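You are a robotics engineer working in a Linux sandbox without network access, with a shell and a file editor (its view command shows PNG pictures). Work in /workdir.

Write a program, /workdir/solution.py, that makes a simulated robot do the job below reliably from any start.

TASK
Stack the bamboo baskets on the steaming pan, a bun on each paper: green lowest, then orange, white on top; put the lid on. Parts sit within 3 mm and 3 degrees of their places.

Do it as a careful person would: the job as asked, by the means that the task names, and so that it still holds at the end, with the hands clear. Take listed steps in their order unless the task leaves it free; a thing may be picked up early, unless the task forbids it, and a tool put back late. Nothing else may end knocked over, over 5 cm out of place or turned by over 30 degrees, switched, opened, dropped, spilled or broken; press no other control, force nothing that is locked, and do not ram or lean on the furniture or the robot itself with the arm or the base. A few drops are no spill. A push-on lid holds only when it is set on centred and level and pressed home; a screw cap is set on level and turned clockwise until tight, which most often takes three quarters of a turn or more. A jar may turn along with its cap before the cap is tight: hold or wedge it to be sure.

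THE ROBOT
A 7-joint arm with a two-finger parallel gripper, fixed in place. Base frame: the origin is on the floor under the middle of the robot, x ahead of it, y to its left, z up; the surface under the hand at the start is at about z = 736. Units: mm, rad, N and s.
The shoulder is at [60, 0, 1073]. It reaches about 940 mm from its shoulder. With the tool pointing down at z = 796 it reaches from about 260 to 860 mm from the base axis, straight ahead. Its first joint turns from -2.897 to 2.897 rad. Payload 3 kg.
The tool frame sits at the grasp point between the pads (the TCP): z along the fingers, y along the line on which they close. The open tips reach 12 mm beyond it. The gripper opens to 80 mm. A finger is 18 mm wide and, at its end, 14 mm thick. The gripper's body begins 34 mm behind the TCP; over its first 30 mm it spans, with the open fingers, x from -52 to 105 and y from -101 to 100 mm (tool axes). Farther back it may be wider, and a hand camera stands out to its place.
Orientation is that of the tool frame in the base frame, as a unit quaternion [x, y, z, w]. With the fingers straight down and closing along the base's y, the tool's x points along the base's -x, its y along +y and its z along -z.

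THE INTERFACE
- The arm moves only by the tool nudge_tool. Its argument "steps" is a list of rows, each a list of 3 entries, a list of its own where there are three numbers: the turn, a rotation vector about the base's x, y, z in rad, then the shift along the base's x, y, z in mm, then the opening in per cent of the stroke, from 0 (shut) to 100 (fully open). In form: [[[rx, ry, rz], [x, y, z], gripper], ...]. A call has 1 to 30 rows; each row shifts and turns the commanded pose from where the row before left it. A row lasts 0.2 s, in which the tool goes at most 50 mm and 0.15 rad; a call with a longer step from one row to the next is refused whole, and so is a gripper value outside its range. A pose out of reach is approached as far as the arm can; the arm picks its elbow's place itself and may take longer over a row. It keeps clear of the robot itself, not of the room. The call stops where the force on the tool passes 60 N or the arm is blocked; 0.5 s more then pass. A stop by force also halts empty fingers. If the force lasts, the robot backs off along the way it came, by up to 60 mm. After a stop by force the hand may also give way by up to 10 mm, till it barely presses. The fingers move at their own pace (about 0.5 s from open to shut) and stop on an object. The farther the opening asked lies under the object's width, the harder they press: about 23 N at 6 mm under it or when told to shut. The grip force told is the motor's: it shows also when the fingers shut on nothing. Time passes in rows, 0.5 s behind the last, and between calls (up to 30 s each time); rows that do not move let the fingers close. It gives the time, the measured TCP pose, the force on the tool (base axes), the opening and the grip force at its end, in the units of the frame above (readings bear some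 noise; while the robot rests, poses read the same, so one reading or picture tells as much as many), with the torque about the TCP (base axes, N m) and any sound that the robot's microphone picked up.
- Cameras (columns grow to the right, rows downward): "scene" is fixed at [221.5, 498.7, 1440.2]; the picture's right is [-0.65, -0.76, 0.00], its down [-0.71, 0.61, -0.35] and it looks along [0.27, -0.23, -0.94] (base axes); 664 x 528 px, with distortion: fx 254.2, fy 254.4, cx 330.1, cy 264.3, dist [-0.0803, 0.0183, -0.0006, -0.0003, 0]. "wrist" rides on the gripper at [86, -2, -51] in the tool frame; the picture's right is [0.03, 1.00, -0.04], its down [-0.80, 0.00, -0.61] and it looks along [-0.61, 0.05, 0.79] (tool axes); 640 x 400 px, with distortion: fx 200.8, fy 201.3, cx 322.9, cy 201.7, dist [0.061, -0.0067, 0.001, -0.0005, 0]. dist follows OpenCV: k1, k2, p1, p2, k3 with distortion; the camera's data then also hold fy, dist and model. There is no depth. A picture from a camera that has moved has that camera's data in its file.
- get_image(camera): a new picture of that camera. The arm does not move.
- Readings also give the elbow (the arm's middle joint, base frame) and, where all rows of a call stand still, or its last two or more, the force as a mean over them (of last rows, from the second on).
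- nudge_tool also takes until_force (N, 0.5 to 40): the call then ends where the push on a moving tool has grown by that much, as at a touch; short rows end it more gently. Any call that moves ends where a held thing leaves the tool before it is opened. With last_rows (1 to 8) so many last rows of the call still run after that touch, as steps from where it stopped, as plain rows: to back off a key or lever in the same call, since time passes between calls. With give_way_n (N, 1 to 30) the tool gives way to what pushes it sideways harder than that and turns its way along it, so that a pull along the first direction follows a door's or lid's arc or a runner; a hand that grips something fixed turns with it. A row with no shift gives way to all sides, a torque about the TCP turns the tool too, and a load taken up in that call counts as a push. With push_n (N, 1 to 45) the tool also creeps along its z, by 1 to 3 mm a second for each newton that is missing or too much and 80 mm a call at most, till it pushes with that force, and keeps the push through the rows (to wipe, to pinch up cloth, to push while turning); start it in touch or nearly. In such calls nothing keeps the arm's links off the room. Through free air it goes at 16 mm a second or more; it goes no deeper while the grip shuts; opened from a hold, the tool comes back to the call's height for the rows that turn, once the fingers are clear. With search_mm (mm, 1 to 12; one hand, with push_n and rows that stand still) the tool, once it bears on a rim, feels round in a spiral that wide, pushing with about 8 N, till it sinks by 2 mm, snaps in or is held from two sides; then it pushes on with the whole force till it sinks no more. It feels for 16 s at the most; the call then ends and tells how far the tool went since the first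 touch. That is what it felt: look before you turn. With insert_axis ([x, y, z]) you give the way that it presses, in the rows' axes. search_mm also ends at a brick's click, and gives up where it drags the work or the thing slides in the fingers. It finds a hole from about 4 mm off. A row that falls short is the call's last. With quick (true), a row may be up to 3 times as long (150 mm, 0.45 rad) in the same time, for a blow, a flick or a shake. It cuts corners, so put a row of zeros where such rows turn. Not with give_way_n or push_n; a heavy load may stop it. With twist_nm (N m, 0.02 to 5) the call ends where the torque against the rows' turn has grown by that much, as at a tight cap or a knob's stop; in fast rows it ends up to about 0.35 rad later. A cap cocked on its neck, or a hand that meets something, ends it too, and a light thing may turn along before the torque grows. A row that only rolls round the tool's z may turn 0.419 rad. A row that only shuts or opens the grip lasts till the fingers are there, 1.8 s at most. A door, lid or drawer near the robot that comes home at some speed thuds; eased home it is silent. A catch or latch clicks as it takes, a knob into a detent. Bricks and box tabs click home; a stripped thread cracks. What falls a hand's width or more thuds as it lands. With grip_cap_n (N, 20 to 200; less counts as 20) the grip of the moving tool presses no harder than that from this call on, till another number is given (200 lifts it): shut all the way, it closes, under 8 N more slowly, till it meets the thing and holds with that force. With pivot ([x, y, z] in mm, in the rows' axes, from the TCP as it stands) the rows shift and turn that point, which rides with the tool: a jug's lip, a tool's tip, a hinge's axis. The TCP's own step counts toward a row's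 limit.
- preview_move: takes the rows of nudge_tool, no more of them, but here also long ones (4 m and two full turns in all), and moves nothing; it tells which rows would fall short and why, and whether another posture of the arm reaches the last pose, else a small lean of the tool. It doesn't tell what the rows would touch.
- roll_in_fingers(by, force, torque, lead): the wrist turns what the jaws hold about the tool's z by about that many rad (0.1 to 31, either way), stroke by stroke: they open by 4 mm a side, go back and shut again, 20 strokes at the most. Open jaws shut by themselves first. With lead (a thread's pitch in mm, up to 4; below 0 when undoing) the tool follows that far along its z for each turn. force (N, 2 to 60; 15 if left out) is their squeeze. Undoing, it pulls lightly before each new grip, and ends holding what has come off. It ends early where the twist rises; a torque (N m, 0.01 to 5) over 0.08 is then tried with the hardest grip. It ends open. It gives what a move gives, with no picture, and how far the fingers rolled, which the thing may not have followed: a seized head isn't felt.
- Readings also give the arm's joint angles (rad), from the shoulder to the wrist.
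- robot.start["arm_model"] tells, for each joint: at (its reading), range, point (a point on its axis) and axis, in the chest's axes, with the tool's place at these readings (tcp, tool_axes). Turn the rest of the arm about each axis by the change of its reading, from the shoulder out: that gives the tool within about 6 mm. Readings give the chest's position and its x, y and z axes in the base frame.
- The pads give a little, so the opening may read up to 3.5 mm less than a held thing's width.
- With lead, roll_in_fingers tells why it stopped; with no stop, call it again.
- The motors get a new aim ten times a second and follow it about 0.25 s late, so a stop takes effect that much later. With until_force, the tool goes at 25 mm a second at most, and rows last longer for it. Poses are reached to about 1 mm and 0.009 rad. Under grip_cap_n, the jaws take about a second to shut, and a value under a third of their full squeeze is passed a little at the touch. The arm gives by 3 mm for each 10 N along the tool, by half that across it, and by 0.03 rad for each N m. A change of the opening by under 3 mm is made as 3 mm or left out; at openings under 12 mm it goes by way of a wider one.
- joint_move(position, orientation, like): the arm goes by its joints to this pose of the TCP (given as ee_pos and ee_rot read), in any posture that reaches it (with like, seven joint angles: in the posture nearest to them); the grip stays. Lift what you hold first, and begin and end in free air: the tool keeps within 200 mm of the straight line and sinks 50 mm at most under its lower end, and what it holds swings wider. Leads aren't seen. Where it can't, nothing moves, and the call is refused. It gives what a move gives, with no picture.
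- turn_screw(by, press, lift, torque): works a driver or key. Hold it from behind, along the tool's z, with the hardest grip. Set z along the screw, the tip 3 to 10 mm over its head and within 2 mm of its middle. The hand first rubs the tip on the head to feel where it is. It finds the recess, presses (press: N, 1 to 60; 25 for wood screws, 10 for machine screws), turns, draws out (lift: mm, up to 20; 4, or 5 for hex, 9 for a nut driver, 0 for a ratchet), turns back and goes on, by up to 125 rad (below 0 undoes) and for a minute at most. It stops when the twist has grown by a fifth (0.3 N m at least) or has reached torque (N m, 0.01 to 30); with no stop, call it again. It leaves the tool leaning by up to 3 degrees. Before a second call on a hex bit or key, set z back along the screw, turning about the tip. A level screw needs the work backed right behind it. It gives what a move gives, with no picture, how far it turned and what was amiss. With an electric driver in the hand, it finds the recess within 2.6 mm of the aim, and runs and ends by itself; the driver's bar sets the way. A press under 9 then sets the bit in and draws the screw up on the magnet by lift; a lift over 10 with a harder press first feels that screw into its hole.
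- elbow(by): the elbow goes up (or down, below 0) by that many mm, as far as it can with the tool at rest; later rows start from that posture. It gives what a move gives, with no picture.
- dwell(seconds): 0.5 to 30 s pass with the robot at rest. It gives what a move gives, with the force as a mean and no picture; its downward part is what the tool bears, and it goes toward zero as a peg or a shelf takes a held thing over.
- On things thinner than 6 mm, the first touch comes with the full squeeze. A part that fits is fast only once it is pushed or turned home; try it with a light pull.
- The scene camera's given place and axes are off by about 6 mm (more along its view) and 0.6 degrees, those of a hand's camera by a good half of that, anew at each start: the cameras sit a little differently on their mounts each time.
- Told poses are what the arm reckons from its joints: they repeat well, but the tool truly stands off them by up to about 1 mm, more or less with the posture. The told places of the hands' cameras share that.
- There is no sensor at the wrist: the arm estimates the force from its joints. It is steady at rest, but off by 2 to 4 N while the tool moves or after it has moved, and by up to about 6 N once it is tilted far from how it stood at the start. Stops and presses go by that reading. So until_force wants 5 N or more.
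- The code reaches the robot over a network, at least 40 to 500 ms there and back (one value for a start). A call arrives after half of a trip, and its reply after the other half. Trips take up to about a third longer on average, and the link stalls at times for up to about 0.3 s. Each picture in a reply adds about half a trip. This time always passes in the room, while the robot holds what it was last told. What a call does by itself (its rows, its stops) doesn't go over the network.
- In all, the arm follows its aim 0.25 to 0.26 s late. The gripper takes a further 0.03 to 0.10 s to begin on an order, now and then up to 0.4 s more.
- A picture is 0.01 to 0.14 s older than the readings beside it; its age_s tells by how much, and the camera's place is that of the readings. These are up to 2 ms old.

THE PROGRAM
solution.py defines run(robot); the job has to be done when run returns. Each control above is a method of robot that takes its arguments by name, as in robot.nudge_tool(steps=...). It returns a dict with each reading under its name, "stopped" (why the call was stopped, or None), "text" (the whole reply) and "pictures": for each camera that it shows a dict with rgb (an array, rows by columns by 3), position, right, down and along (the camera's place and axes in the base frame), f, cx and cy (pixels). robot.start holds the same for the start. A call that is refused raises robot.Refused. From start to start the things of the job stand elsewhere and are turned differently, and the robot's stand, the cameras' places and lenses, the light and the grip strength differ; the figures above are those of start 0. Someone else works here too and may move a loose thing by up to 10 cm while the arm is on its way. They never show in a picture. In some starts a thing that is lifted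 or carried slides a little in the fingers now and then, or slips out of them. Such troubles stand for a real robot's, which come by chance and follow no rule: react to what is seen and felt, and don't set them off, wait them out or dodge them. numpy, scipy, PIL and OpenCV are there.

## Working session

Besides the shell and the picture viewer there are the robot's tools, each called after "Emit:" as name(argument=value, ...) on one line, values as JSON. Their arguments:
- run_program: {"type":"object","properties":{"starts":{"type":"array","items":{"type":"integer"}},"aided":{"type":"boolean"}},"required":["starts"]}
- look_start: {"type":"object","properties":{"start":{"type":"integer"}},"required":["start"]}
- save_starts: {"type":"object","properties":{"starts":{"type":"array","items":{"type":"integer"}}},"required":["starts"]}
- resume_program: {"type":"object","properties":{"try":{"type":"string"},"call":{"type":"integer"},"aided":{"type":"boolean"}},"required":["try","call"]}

Start 0 reads:
t: 0.0
ee_pos: [533.9, 6.9, 1010.1]
ee_rot: [0.0, 1.0, 0.0, 0.0]
wrist_force: [0.0, 0.0, 0.0]
wrist_torque: [0.0, 0.0, 0.0]
width: 80.0
gripper_force: 0.0
joint angles: [0.007, -0.141, 0.007, 2.402, 0.0, 0.881, 0.014]
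elbow: [97.1, 1.1, 1397.0]
chest position: [-0.1, -0.0, 1073.0]
chest axes: [[1.0, 0.0005, 0.0], [-0.0005, 1.0, 0.0], [0.0, 0.0, 1.0]]
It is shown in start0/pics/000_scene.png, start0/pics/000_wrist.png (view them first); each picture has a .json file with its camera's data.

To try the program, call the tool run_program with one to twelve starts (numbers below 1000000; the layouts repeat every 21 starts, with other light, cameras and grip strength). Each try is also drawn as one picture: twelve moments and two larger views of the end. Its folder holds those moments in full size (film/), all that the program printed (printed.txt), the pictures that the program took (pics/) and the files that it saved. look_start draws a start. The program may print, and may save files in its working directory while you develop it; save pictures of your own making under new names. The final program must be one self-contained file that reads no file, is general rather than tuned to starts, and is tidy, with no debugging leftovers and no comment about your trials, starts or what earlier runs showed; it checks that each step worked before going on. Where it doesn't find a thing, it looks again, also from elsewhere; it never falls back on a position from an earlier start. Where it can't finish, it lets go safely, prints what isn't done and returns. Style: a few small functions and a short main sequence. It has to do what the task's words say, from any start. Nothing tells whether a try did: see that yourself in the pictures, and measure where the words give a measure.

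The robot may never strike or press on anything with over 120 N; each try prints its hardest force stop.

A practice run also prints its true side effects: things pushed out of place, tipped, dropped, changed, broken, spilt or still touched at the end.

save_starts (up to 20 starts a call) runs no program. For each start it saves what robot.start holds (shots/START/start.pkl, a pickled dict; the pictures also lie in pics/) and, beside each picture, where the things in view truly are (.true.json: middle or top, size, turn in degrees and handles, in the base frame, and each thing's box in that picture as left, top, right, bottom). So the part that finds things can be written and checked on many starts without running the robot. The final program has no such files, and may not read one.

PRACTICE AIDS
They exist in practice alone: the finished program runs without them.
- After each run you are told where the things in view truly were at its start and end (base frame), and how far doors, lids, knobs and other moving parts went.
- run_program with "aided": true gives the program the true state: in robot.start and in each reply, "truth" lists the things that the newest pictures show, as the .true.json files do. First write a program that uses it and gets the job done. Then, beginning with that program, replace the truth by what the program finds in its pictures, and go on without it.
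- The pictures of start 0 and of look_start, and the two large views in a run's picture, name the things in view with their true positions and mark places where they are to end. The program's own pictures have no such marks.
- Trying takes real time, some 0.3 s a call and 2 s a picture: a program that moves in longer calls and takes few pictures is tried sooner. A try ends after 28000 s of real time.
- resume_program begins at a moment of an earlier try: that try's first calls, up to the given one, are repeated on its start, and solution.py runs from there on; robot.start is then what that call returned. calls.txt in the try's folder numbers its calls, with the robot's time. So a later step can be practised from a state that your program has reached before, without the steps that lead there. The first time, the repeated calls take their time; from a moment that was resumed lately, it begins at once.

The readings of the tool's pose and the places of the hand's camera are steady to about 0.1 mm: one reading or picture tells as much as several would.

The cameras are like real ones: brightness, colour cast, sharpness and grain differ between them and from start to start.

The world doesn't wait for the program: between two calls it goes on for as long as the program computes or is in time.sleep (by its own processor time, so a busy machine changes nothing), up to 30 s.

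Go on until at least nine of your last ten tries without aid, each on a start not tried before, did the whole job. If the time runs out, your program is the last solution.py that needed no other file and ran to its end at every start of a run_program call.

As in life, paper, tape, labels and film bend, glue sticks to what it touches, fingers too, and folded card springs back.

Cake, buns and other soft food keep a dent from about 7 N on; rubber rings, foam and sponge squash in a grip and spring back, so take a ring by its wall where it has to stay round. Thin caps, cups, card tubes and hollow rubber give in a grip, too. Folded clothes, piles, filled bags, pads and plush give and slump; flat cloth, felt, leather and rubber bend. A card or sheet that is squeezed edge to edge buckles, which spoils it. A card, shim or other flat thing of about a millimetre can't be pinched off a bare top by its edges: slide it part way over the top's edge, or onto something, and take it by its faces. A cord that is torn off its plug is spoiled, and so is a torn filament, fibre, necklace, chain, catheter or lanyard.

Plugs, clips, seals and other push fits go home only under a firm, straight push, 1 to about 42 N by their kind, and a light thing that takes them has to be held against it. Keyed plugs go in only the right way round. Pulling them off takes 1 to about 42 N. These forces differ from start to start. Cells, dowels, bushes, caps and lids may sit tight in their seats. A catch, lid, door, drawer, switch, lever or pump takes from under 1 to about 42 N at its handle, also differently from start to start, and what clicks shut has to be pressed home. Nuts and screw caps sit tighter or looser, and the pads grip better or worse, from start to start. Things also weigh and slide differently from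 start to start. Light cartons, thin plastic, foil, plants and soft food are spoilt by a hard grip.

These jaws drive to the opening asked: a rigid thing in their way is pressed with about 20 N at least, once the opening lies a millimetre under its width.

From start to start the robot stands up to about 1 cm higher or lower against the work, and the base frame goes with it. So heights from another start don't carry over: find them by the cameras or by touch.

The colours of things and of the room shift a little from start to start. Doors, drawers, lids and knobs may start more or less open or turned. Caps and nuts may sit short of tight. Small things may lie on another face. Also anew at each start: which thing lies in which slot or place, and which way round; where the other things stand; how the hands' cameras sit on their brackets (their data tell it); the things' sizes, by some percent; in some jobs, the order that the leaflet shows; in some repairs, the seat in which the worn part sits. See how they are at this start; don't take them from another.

```bash
cd /workdir; ls -laR . | head -50; cat start0/pics/*.json; nproc; python3 -c "import cv2, scipy, numpy; print(cv2.__version__, scipy.__version__, numpy.__version__)"
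```

```text
.:
total 16
drwxr-xr-x  4 agent agent 4096 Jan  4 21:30 .
drwxr-xr-x 22 root  root  4096 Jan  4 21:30 ..
drwxr-xr-x  2 agent agent 4096 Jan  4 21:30 pics
drwxr-xr-x  3 agent agent 4096 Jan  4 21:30 start0

./pics:
total 8
drwxr-xr-x 2 agent agent 4096 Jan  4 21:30 .
drwxr-xr-x 4 agent agent 4096 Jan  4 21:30 ..

./start0:
total 12
drwxr-xr-x 3 agent agent 4096 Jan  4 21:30 .
drwxr-xr-x 4 agent agent 4096 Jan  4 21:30 ..
drwxr-xr-x 2 agent agent 4096 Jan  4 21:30 pics

./start0/pics:
total 764
drwxr-xr-x 2 agent agent   4096 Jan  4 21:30 .
drwxr-xr-x 3 agent agent   4096 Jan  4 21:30 ..
-rw-r--r-- 1 agent agent    277 Jan  1  1970 000_scene.json
-rw-r--r-- 1 agent agent 432807 Jan  1  1970 000_scene.png
-rw-r--r-- 1 agent agent    269 Jan  1  1970 000_wrist.json
-rw-r--r-- 1 agent agent 331418 Jan  1  1970 000_wrist.png
{"position": [221.5, 498.7, 1440.2], "right": [-0.6494, -0.7604, 0.0], "down": [-0.7117, 0.6078, -0.3523], "along": [0.2679, -0.2288, -0.9359], "f": 254.2, "cx": 330.1, "cy": 264.3, "fy": 254.4, "dist": [-0.0803, 0.0183, -0.0006, -0.0003, 0], "model": "radial", "age_s": 0.022}{"position": [447.1, 4.8, 1062.9], "right": [-0.0304, 0.9989, 0.0359], "down": [0.7956, 0.0025, 0.6059], "along": [0.6051, 0.047, -0.7947], "f": 200.8, "cx": 322.9, "cy": 201.7, "fy": 201.3, "dist": [0.061, -0.0067, 0.001, -0.0005, 0], "model": "radial", "age_s": 0.03}2
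4.12.0 1.16.1 2.3.5
```

View /workdir/start0/pics/000_scene.png

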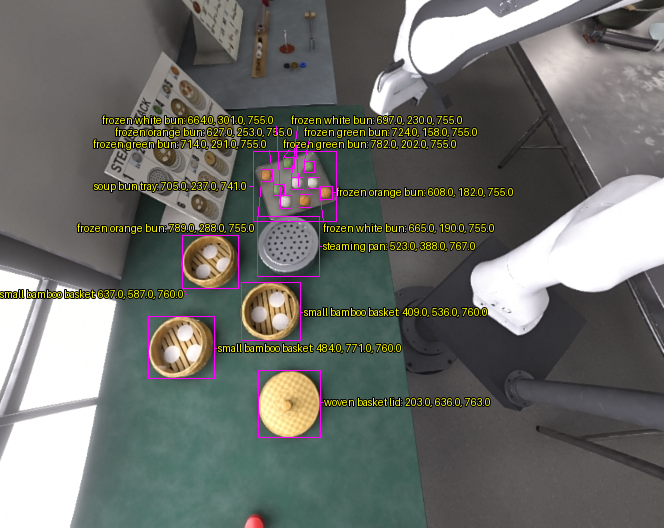

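View /workdir/start0/pics/000_wrist.png

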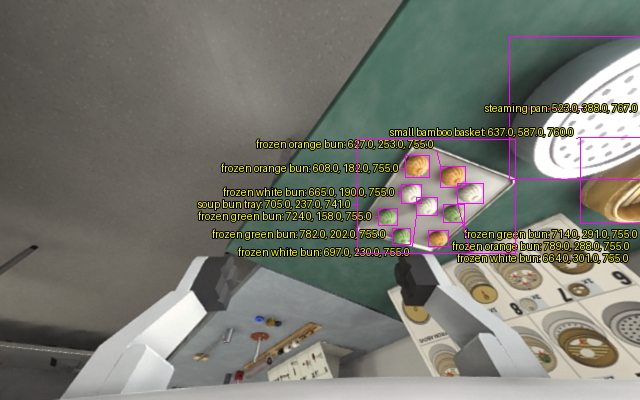

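Emit:
save_starts(starts=[0,1,2,3,4,5,6,7,8,9,10,11,12,13,14,15,16,17,18,19])

```text
shots/0: start.pkl, pics/000_scene.true.json, pics/000_wrist.true.json
shots/1: start.pkl, pics/000_scene.true.json, pics/000_wrist.true.json
shots/2: start.pkl, pics/000_scene.true.json, pics/000_wrist.true.json
shots/3: start.pkl, pics/000_scene.true.json, pics/000_wrist.true.json
shots/4: start.pkl, pics/000_scene.true.json, pics/000_wrist.true.json
shots/5: start.pkl, pics/000_scene.true.json, pics/000_wrist.true.json
shots/6: start.pkl, pics/000_scene.true.json, pics/000_wrist.true.json
shots/7: start.pkl, pics/000_scene.true.json, pics/000_wrist.true.json
shots/8: start.pkl, pics/000_scene.true.json, pics/000_wrist.true.json
shots/9: start.pkl, pics/000_scene.true.json, pics/000_wrist.true.json
shots/10: start.pkl, pics/000_scene.true.json, pics/000_wrist.true.json
shots/11: start.pkl, pics/000_scene.true.json, pics/000_wrist.true.json
shots/12: start.pkl, pics/000_scene.true.json, pics/000_wrist.true.json
shots/13: start.pkl, pics/000_scene.true.json, pics/000_wrist.true.json
shots/14: start.pkl, pics/000_scene.true.json, pics/000_wrist.true.json
shots/15: start.pkl, pics/000_scene.true.json, pics/000_wrist.true.json
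shots/16: start.pkl, pics/000_scene.true.json, pics/000_wrist.true.json
shots/17: start.pkl, pics/000_scene.true.json, pics/000_wrist.true.json
shots/18: start.pkl, pics/000_scene.true.json, pics/000_wrist.true.json
shots/19: start.pkl, pics/000_scene.true.json, pics/000_wrist.true.json
```

```bash
cd /workdir; ls -R shots | head -40; cat shots/0/pics/*.true.json
```

```text
shots:
0
1
10
11
12
13
14
15
16
17
18
19
2
3
4
5
6
7
8
9

shots/0:
pics
start.pkl

shots/0/pics:
000_scene.json
000_scene.png
000_scene.true.json
000_wrist.json
000_wrist.png
000_wrist.true.json

shots/1:
pics
start.pkl

shots/1/pics:
000_scene.json
{"time_s": 0.0, "things": [{"name": "steaming pan", "centre": [523.0, 388.0, 767.0], "size": [168.0, 168.0, 63.0], "yaw": 53.0, "tilt": 0, "foot_top_z": [736.0, 798.0], "box": [257, 216, 319, 276]}, {"name": "small bamboo basket", "centre": [409.0, 536.0, 760.0], "size": [147.0, 147.0, 49.0], "yaw": -28.0, "tilt": 0, "foot_top_z": [736.0, 785.0], "box": [241, 282, 300, 340]}, {"name": "frozen green bun", "centre": [782.0, 202.0, 755.0], "size": [36.0, 36.0, 30.0], "yaw": -146.0, "tilt": 0, "foot_top_z": [740.0, 769.0], "box": [283, 157, 294, 168]}, {"name": "frozen green bun", "centre": [724.0, 158.0, 755.0], "size": [36.0, 36.0, 30.0], "yaw": 35.0, "tilt": 0, "foot_top_z": [740.0, 769.0], "box": [304, 161, 314, 172]}, {"name": "frozen green bun", "centre": [714.0, 291.0, 755.0], "size": [36.0, 36.0, 30.0], "yaw": -96.0, "tilt": 0, "foot_top_z": [740.0, 769.0], "box": [273, 184, 284, 195]}, {"name": "small bamboo basket", "centre": [484.0, 771.0, 760.0], "size": [147.0, 147.0, 49.0], "yaw": -6.0, "tilt": 0, "foot_top_z": [736.0, 785.0], "box": [148, 316, 214, 378]}, {"name": "frozen orange bun", "centre": [627.0, 253.0, 755.0], "size": [36.0, 36.0, 30.0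], "yaw": 129.0, "tilt": 0, "foot_top_z": [740.0, 769.0], "box": [299, 194, 311, 207]}, {"name": "frozen orange bun", "centre": [608.0, 182.0, 755.0], "size": [36.0, 36.0, 30.0], "yaw": 16.0, "tilt": 0, "foot_top_z": [740.0, 769.0], "box": [320, 186, 332, 199]}, {"name": "frozen orange bun", "centre": [789.0, 288.0, 755.0], "size": [36.0, 36.0, 30.0], "yaw": -51.0, "tilt": 0, "foot_top_z": [740.0, 769.0], "box": [261, 169, 272, 181]}, {"name": "small bamboo basket", "centre": [637.0, 587.0, 760.0], "size": [147.0, 147.0, 49.0], "yaw": 10.0, "tilt": 0, "foot_top_z": [736.0, 785.0], "box": [182, 235, 238, 288]}, {"name": "frozen white bun", "centre": [697.0, 230.0, 755.0], "size": [36.0, 36.0, 30.0], "yaw": 20.0, "tilt": 0, "foot_top_z": [740.0, 769.0], "box": [291, 177, 303, 189]}, {"name": "frozen white bun", "centre": [665.0, 190.0, 755.0], "size": [36.0, 36.0, 30.0], "yaw": 66.0, "tilt": 0, "foot_top_z": [740.0, 769.0], "box": [307, 177, 319, 188]}, {"name": "frozen white bun", "centre": [664.0, 301.0, 755.0], "size": [36.0, 36.0, 30.0], "yaw": -109.0, "tilt": 0, "foot_top_z": [740.0, 769.0], "box": [280, 195, 291, 208]}, {"name": "woven basket lid", "centre": [203.0, 636.0, 763.0], "size": [147.0, 147.0, 54.0], "yaw": -23.0, "tilt": 0, "foot_top_z": [736.0, 789.0], "box": [258, 370, 320, 437]}, {"name": "soup bun tray", "centre": [705.0, 237.0, 741.0], "size": [220.0, 220.0, 11.0], "yaw": -20.0, "tilt": 0, "foot_top_z": [736.0, 747.0], "box": [253, 151, 336, 221]}]}{"time_s": 0.0, "things": [{"name": "steaming pan", "centre": [523.0, 388.0, 767.0], "size": [168.0, 168.0, 63.0], "yaw": 53.0, "tilt": 0, "foot_top_z": [736.0, 798.0], "box": [509, 36, 671, 179]}, {"name": "small bamboo basket", "centre": [409.0, 536.0, 760.0], "size": [147.0, 147.0, 49.0], "yaw": -28.0, "tilt":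 0, "foot_top_z": [736.0, 785.0]}, {"name": "frozen green bun", "centre": [782.0, 202.0, 755.0], "size": [36.0, 36.0, 30.0], "yaw": -146.0, "tilt": 0, "foot_top_z": [740.0, 769.0], "box": [392, 228, 410, 244]}, {"name": "frozen green bun", "centre": [724.0, 158.0, 755.0], "size": [36.0, 36.0, 30.0], "yaw": 35.0, "tilt": 0, "foot_top_z": [740.0, 769.0], "box": [378, 208, 397, 225]}, {"name": "frozen green bun", "centre": [714.0, 291.0, 755.0], "size": [36.0, 36.0, 30.0], "yaw": -96.0, "tilt": 0, "foot_top_z": [740.0, 769.0], "box": [443, 204, 464, 222]}, {"name": "small bamboo basket", "centre": [484.0, 771.0, 760.0], "size": [147.0, 147.0, 49.0], "yaw": -6.0, "tilt": 0, "foot_top_z": [736.0, 785.0]}, {"name": "frozen orange bun", "centre": [627.0, 253.0, 755.0], "size": [36.0, 36.0, 30.0], "yaw": 129.0, "tilt": 0, "foot_top_z": [740.0, 769.0], "box": [440, 166, 465, 187]}, {"name": "frozen orange bun", "centre": [608.0, 182.0, 755.0], "size": [36.0, 36.0, 30.0], "yaw": 16.0, "tilt": 0, "foot_top_z": [740.0, 769.0], "box": [405, 155, 429, 177]}, {"name": "frozen orange bun", "centre": [789.0, 288.0, 755.0], "size": [36.0, 36.0, 30.0], "yaw": -51.0, "tilt": 0, "foot_top_z": [740.0, 769.0], "box": [428, 230, 448, 246]}, {"name": "small bamboo basket", "centre": [637.0, 587.0, 760.0], "size": [147.0, 147.0, 49.0], "yaw": 10.0, "tilt": 0, "foot_top_z": [736.0, 785.0], "box": [580, 137, 667, 223]}, {"name": "frozen white bun", "centre": [697.0, 230.0, 755.0], "size": [36.0, 36.0, 30.0], "yaw": 20.0, "tilt": 0, "foot_top_z": [740.0, 769.0], "box": [416, 197, 437, 215]}, {"name": "frozen white bun", "centre": [665.0, 190.0, 755.0], "size": [36.0, 36.0, 30.0], "yaw": 66.0, "tilt": 0, "foot_top_z": [740.0, 769.0], "box": [401, 184, 421, 203]}, {"name": "frozen white bun", "centre":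 [664.0, 301.0, 755.0], "size": [36.0, 36.0, 30.0], "yaw": -109.0, "tilt": 0, "foot_top_z": [740.0, 769.0], "box": [457, 183, 483, 203]}, {"name": "woven basket lid", "centre": [203.0, 636.0, 763.0], "size": [147.0, 147.0, 54.0], "yaw": -23.0, "tilt": 0, "foot_top_z": [736.0, 789.0]}, {"name": "soup bun tray", "centre": [705.0, 237.0, 741.0], "size": [220.0, 220.0, 11.0], "yaw": -20.0, "tilt": 0, "foot_top_z": [736.0, 747.0], "box": [357, 139, 515, 253]}]}
```

Emit:
save_starts(starts=[20,21,22,23,24,25,26,27,28,29,30,31,32,33,34,35,36,37,38,39])

```text
shots/20: start.pkl, pics/000_scene.true.json, pics/000_wrist.true.json
shots/21: start.pkl, pics/000_scene.true.json, pics/000_wrist.true.json
shots/22: start.pkl, pics/000_scene.true.json, pics/000_wrist.true.json
shots/23: start.pkl, pics/000_scene.true.json, pics/000_wrist.true.json
shots/24: start.pkl, pics/000_scene.true.json, pics/000_wrist.true.json
shots/25: start.pkl, pics/000_scene.true.json, pics/000_wrist.true.json
shots/26: start.pkl, pics/000_scene.true.json, pics/000_wrist.true.json
shots/27: start.pkl, pics/000_scene.true.json, pics/000_wrist.true.json
shots/28: start.pkl, pics/000_scene.true.json, pics/000_wrist.true.json
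shots/29: start.pkl, pics/000_scene.true.json, pics/000_wrist.true.json
shots/30: start.pkl, pics/000_scene.true.json, pics/000_wrist.true.json
shots/31: start.pkl, pics/000_scene.true.json, pics/000_wrist.true.json
shots/32: start.pkl, pics/000_scene.true.json, pics/000_wrist.true.json
shots/33: start.pkl, pics/000_scene.true.json, pics/000_wrist.true.json
shots/34: start.pkl, pics/000_scene.true.json, pics/000_wrist.true.json
shots/35: start.pkl, pics/000_scene.true.json, pics/000_wrist.true.json
shots/36: start.pkl, pics/000_scene.true.json, pics/000_wrist.true.json
shots/37: start.pkl, pics/000_scene.true.json, pics/000_wrist.true.json
shots/38: start.pkl, pics/000_scene.true.json, pics/000_wrist.true.json
shots/39: start.pkl, pics/000_scene.true.json, pics/000_wrist.true.json
```

```bash
cd /workdir; mkdir -p dev; cat > dev/a.py <<'E'
import pickle, json, numpy as np, cv2
s=pickle.load(open('shots/0/start.pkl','rb'))
for k,v in s.items():
    if k!='pictures': print(k,v)
print({k:{a:b for a,b in v.items() if a!='rgb'} for k,v in s['pictures'].items()})
ims=[]
for i in range(40):
    s=pickle.load(open(f'shots/{i}/start.pkl','rb'))
    t=json.load(open(f'shots/{i}/pics/000_scene.true.json'))['things']
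    print(i,s['ee_pos'],s['pictures']['scene']['position'],s['pictures']['scene']['f'],s['pictures']['scene']['rgb'].shape, len(t))
    if i<23: print('   ',' '.join(f"{x['name'].split()[-1]}:{[int(a) for a in x['centre'][:2]]}{[int(a) for a in x['size'][1:]]}" for x in t if 'frozen' not in x['name']), [x['size'] for x in t if 'frozen' in x['name']][0])
    ims.append(s['pictures']['scene']['rgb'][:,:,::-1])
for k in range(4):
    g=np.vstack([np.hstack(ims[k*6+j*3:k*6+j*3+3]) for j in range(2)])
    cv2.imwrite(f'dev/g{k}.png',g)
E
python3 dev/a.py
```

```text
stopped None
text t: 0.0
ee_pos: [533.9, 6.9, 1010.1]
ee_rot: [0.0, 1.0, 0.0, 0.0]
wrist_force: [0.0, 0.0, 0.0]
wrist_torque: [0.0, 0.0, 0.0]
width: 80.0
gripper_force: 0.0
joint angles: [0.007, -0.141, 0.007, 2.402, 0.0, 0.881, 0.014]
elbow: [97.1, 1.1, 1397.0]
chest position: [-0.1, -0.0, 1073.0]
chest axes: [[1.0, 0.0005, 0.0], [-0.0005, 1.0, 0.0], [0.0, 0.0, 1.0]]
t 0.0
ee_pos [533.9, 6.9, 1010.1]
ee_rot [0.0, 1.0, 0.0, 0.0]
wrist_force [0.0, 0.0, 0.0]
wrist_torque [0.0, 0.0, 0.0]
width 80.0
gripper_force 0.0
joint angles [0.007, -0.141, 0.007, 2.402, 0.0, 0.881, 0.014]
elbow [97.1, 1.1, 1397.0]
chest position [-0.1, -0.0, 1073.0]
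chest axes [[1.0, 0.0005, 0.0], [-0.0005, 1.0, 0.0], [0.0, 0.0, 1.0]]
arm_model {'at': [0.00768, -0.14172, 0.00628, 2.40105, 0.00087, 0.88226, 0.01361], 'range': [[-2.86234, 2.86234], [-1.72788, 1.72788], [-2.86234, 2.86234], [0.10472, 3.03687], [-2.86234, 2.86234], [-0.57596, 3.12414], [-3.64774, 2.07694]], 'point': [[60.0, 0.0, 0.0], [60.0, 0.0, 0.0], [15.3, -0.3, 312.8], [97.0, 0.8, 324.5], [445.9, 5.5, 144.2], [445.9, 5.5, 144.2], [533.9, 6.7, 37.2]], 'axis': [[0.0, 0.0, 1.0], [-0.0077, 1.0, 0.0], [-0.1413, -0.0011, 0.99], [-0.0139, 0.9999, -0.0009], [0.7722, 0.0102, -0.6353], [-0.0134, 0.9999, -0.0002], [0.0001, -0.0002, -1.0]], 'slides': [False, False, False, False, False, False, False], 'tcp': [534.0, 6.6, -62.8], 'tool_axes': [[-1.0, 0.0003, -0.0001], [0.0003, 1.0, -0.0002], [0.0001, -0.0002, -1.0]]}
{'scene': {'position': array([ 221.5,  498.7, 1440.2]), 'right': array([-0.6494, -0.7604,  0.    ]), 'down': array([-0.7117,  0.6078, -0.3523]), 'along': array([ 0.2679, -0.2288, -0.9359]), 'f': 254.2, 'cx': 330.1, 'cy': 264.3, 'fy': 254.4, 'dist': array([-0.0803,  0.0183, -0.0006, -0.0003,  0.    ]), 'model': 'radial', 'age_s': 0.022}, 'wrist': {'position': array([ 447.1,    4.8, 1062.9]), 'right': array([-0.0304,  0.9989,  0.0359]), 'down': array([0.7956, 0.0025, 0.6059]), 'along': array([ 0.6051,  0.047 , -0.7947]), 'f': 200.8, 'cx': 322.9, 'cy': 201.7, 'fy': 201.3, 'dist': array([ 0.061 , -0.0067,  0.001 , -0.0005,  0.    ]), 'model': 'radial', 'age_s': 0.03}}
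0 [533.9, 6.9, 1010.1] [ 221.5  498.7 1440.2] 254.2 (528, 664, 3) 15
    pan:[523, 388][168, 63] basket:[409, 536][147, 49] basket:[484, 771][147, 49] basket:[637, 587][147, 49] lid:[203, 636][147, 54] tray:[705, 237][220, 11] [36.0, 36.0, 30.0]
1 [387.8, -185.7, 1027.8] [ 401.7  496.3 1277.9] 322.6 (528, 664, 3) 15
    pan:[570, -69][175, 65] basket:[556, 126][153, 51] basket:[767, 39][153, 51] basket:[489, 324][153, 51] lid:[814, 243][153, 56] tray:[658, -319][237, 12] [38.0, 38.0, 31.0]
2 [419.6, -153.5, 1070.8] [ 402.1  646.8 1287.7] 271.9 (528, 664, 3) 15
    pan:[448, 49][160, 59] basket:[766, 192][139, 46] basket:[701, 448][139, 46] basket:[391, 488][139, 46] lid:[414, 240][139, 51] tray:[634, -221][248, 11] [34.0, 34.0, 28.0]
3 [365.6, 424.2, 1038.7] [ 399.6  498.6 1452.2] 320.9 (528, 664, 3) 14
    pan:[598, 293][186, 69] basket:[369, 440][162, 54] basket:[274, 693][162, 54] basket:[731, 481][162, 54] lid:[582, 581][162, 59] [40.0, 40.0, 33.0]
4 [307.5, 423.7, 1049.6] [ 399.7  648.5 1447.8] 342.4 (528, 664, 3) 14
    pan:[495, 469][171, 63] basket:[304, 580][149, 50] basket:[579, 713][149, 50] basket:[118, 786][149, 50] lid:[386, 763][149, 55] [37.0, 37.0, 30.0]
5 [459.8, 72.2, 1056.8] [ 401.1  647.3 1437.4] 253.6 (528, 664, 3) 15
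    pan:[544, 393][163, 61] basket:[288, 414][142, 47] basket:[665, 606][142, 47] basket:[103, 592][142, 47] lid:[345, 696][142, 52] tray:[680, 188][215, 12] [35.0, 35.0, 29.0]
6 [251.2, 394.9, 1006.4] [ 220.4  499.9 1279.2] 274.6 (528, 664, 3) 15
    pan:[376, 548][180, 67] basket:[223, 663][157, 52] basket:[257, 844][157, 52] basket:[419, 785][157, 52] lid:[26, 725][157, 58] tray:[598, 424][226, 11] [39.0, 39.0, 32.0]
7 [298.9, -382.3, 1101.3] [ 398.9 -495.5 1286.5] 272.3 (528, 664, 3) 14
    pan:[570, -125][185, 69] basket:[580, 95][162, 54] basket:[812, 257][162, 54] basket:[833, -38][162, 54] lid:[466, 347][162, 59] [40.0, 40.0, 33.0]
8 [388.8, 76.0, 1046.1] [ 400.5 -497.  1440. ] 360.9 (528, 664, 3) 14
    pan:[506, -122][161, 60] basket:[674, -121][140, 47] basket:[486, 114][140, 47] basket:[651, 348][140, 47] lid:[854, 113][140, 51] [35.0, 35.0, 28.0]
9 [254.9, -314.7, 1041.2] [ 399.9 -496.4 1288.1] 368.5 (528, 664, 3) 14
    pan:[646, -64][174, 65] basket:[569, 127][151, 50] basket:[846, 246][151, 50] basket:[618, 388][151, 50] lid:[905, -32][151, 56] [37.0, 37.0, 31.0]
10 [372.3, 301.5, 1020.5] [ 400.2  498.9 1289.4] 263.4 (528, 664, 3) 14
    pan:[468, 326][172, 64] basket:[328, 507][150, 50] basket:[643, 552][150, 50] basket:[310, 703][150, 50] lid:[517, 756][150, 55] [37.0, 37.0, 30.0]
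11 [403.0, 270.8, 1049.5] [  53.4  499.8 1278.9] 290.6 (528, 664, 3) 15
    pan:[488, 411][160, 60] basket:[395, 725][140, 47] basket:[604, 593][140, 47] basket:[206, 636][140, 47] lid:[301, 492][140, 51] tray:[690, 203][234, 12] [34.0, 34.0, 28.0]
12 [456.2, 166.0, 1003.8] [  53.   649.5 1283.8] 251.9 (528, 664, 3) 15
    pan:[443, 459][174, 65] basket:[241, 561][152, 51] basket:[369, 752][152, 51] basket:[595, 694][152, 51] lid:[86, 647][152, 56] tray:[689, 351][237, 11] [37.0, 37.0, 31.0]
13 [480.6, 77.7, 1033.7] [ 222.3  499.  1439.6] 313.1 (528, 664, 3) 15
    pan:[573, 264][181, 67] basket:[445, 413][158, 53] basket:[740, 482][158, 53] basket:[263, 522][158, 53] lid:[574, 642][158, 58] tray:[753, 66][241, 11] [39.0, 39.0, 32.0]
14 [435.9, 329.2, 1008.9] [ 399.   647.5 1282.4] 298.1 (528, 664, 3) 15
    pan:[492, 454][164, 61] basket:[145, 752][143, 48] basket:[384, 826][143, 48] basket:[567, 639][143, 48] lid:[221, 489][143, 52] tray:[661, 268][243, 11] [35.0, 35.0, 29.0]
15 [384.4, -58.9, 1092.1] [ 220.7  647.1 1449.1] 288.6 (528, 664, 3) 14
    pan:[517, 381][165, 61] basket:[356, 546][144, 48] basket:[458, 754][144, 48] basket:[113, 570][144, 48] lid:[658, 564][144, 53] [35.0, 35.0, 29.0]
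16 [454.9, -135.5, 1015.4] [ 221.5  648.8 1291.2] 256.2 (528, 664, 3) 14
    pan:[503, 331][173, 64] basket:[404, 525][151, 50] basket:[514, 735][151, 50] basket:[609, 569][151, 50] lid:[224, 700][151, 55] [37.0, 37.0, 31.0]
17 [426.7, -148.2, 1097.3] [ 222.9 -647.7 1276.4] 283.0 (528, 664, 3) 14
    pan:[533, -349][162, 60] basket:[645, -172][141, 47] basket:[858, -260][141, 47] basket:[649, 72][141, 47] lid:[756, -410][141, 52] [35.0, 35.0, 29.0]
18 [425.9, 364.0, 997.2] [ 402.2 -495.7 1279.5] 353.9 (528, 664, 3) 14
    pan:[512, 297][167, 62] basket:[332, 492][146, 49] basket:[515, 710][146, 49] basket:[263, 674][146, 49] lid:[621, 572][146, 53] [36.0, 36.0, 30.0]
19 [393.0, -284.3, 1098.2] [ 223.6  646.5 1449.5] 346.6 (528, 664, 3) 15
    pan:[555, -88][171, 63] basket:[839, -24][149, 50] basket:[801, 210][149, 50] basket:[574, 284][149, 50] lid:[544, 117][149, 55] tray:[645, -351][228, 11] [37.0, 37.0, 30.0]
20 [335.4, 448.2, 1081.4] [ 399.5  648.1 1291.7] 266.6 (528, 664, 3) 14
    pan:[482, 457][176, 66] basket:[259, 485][154, 51] basket:[384, 827][154, 51] basket:[178, 674][154, 51] lid:[547, 678][154, 56] [38.0, 38.0, 31.0]
21 [504.3, -113.8, 1052.8] [ 221.3  647.3 1440.7] 246.2 (528, 664, 3) 14
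    pan:[524, 388][168, 63] basket:[410, 536][147, 49] basket:[484, 770][147, 49] basket:[637, 587][147, 49] lid:[203, 636][147, 54] [36.0, 36.0, 30.0]
22 [359.4, -207.7, 1093.6] [ 223.6  497.1 1278.5] 353.0 (528, 664, 3) 14
    pan:[570, -69][175, 65] basket:[556, 126][153, 51] basket:[767, 39][153, 51] basket:[489, 324][153, 51] lid:[814, 243][153, 56] [38.0, 38.0, 31.0]
23 [358.5, 282.4, 1093.6] [ 402.3 -496.6 1448. ] 340.1 (528, 664, 3) 14
24 [350.4, 420.5, 1046.0] [ 400.   647.5 1292.6] 347.3 (528, 664, 3) 14
25 [395.9, 395.1, 1029.0] [ 220.2  648.9 1287.6] 266.6 (528, 664, 3) 15
26 [377.3, 304.9, 1050.7] [ 222.3 -496.4 1438.5] 327.8 (528, 664, 3) 14
27 [524.4, 24.2, 1055.5] [  50.7  647.4 1439.9] 258.7 (528, 664, 3) 14
28 [476.9, -88.7, 1026.8] [  53.5 -647.1 1289.9] 300.5 (528, 664, 3) 15
29 [385.0, -287.0, 1088.4] [ 399.3  495.9 1280.8] 268.6 (528, 664, 3) 15
30 [433.2, 218.4, 1086.1] [ 222.4 -646.  1449.2] 383.0 (528, 664, 3) 14
31 [480.8, 175.1, 1065.9] [ 221.   647.2 1450. ] 325.1 (528, 664, 3) 15
32 [258.6, 321.1, 994.8] [ 400.1  499.3 1437.9] 399.2 (528, 664, 3) 14
33 [324.2, 361.0, 1090.9] [ 220.9  648.1 1283.3] 261.3 (528, 664, 3) 14
34 [454.4, -58.4, 1004.8] [ 400.1  497.6 1439.5] 285.1 (528, 664, 3) 15
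35 [455.2, 167.9, 1030.0] [  52.4  499.4 1442.4] 333.9 (528, 664, 3) 15
36 [471.9, 52.4, 1077.2] [ 221.   648.8 1288.5] 331.8 (528, 664, 3) 14
37 [455.8, 217.8, 1030.7] [ 399.5  649.6 1290.9] 266.6 (528, 664, 3) 15
38 [342.5, -281.6, 1066.9] [ 401.4 -647.6 1435.8] 289.2 (528, 664, 3) 14
39 [399.6, -82.1, 1061.7] [ 221.4  498.4 1437.4] 258.7 (528, 664, 3) 14
```

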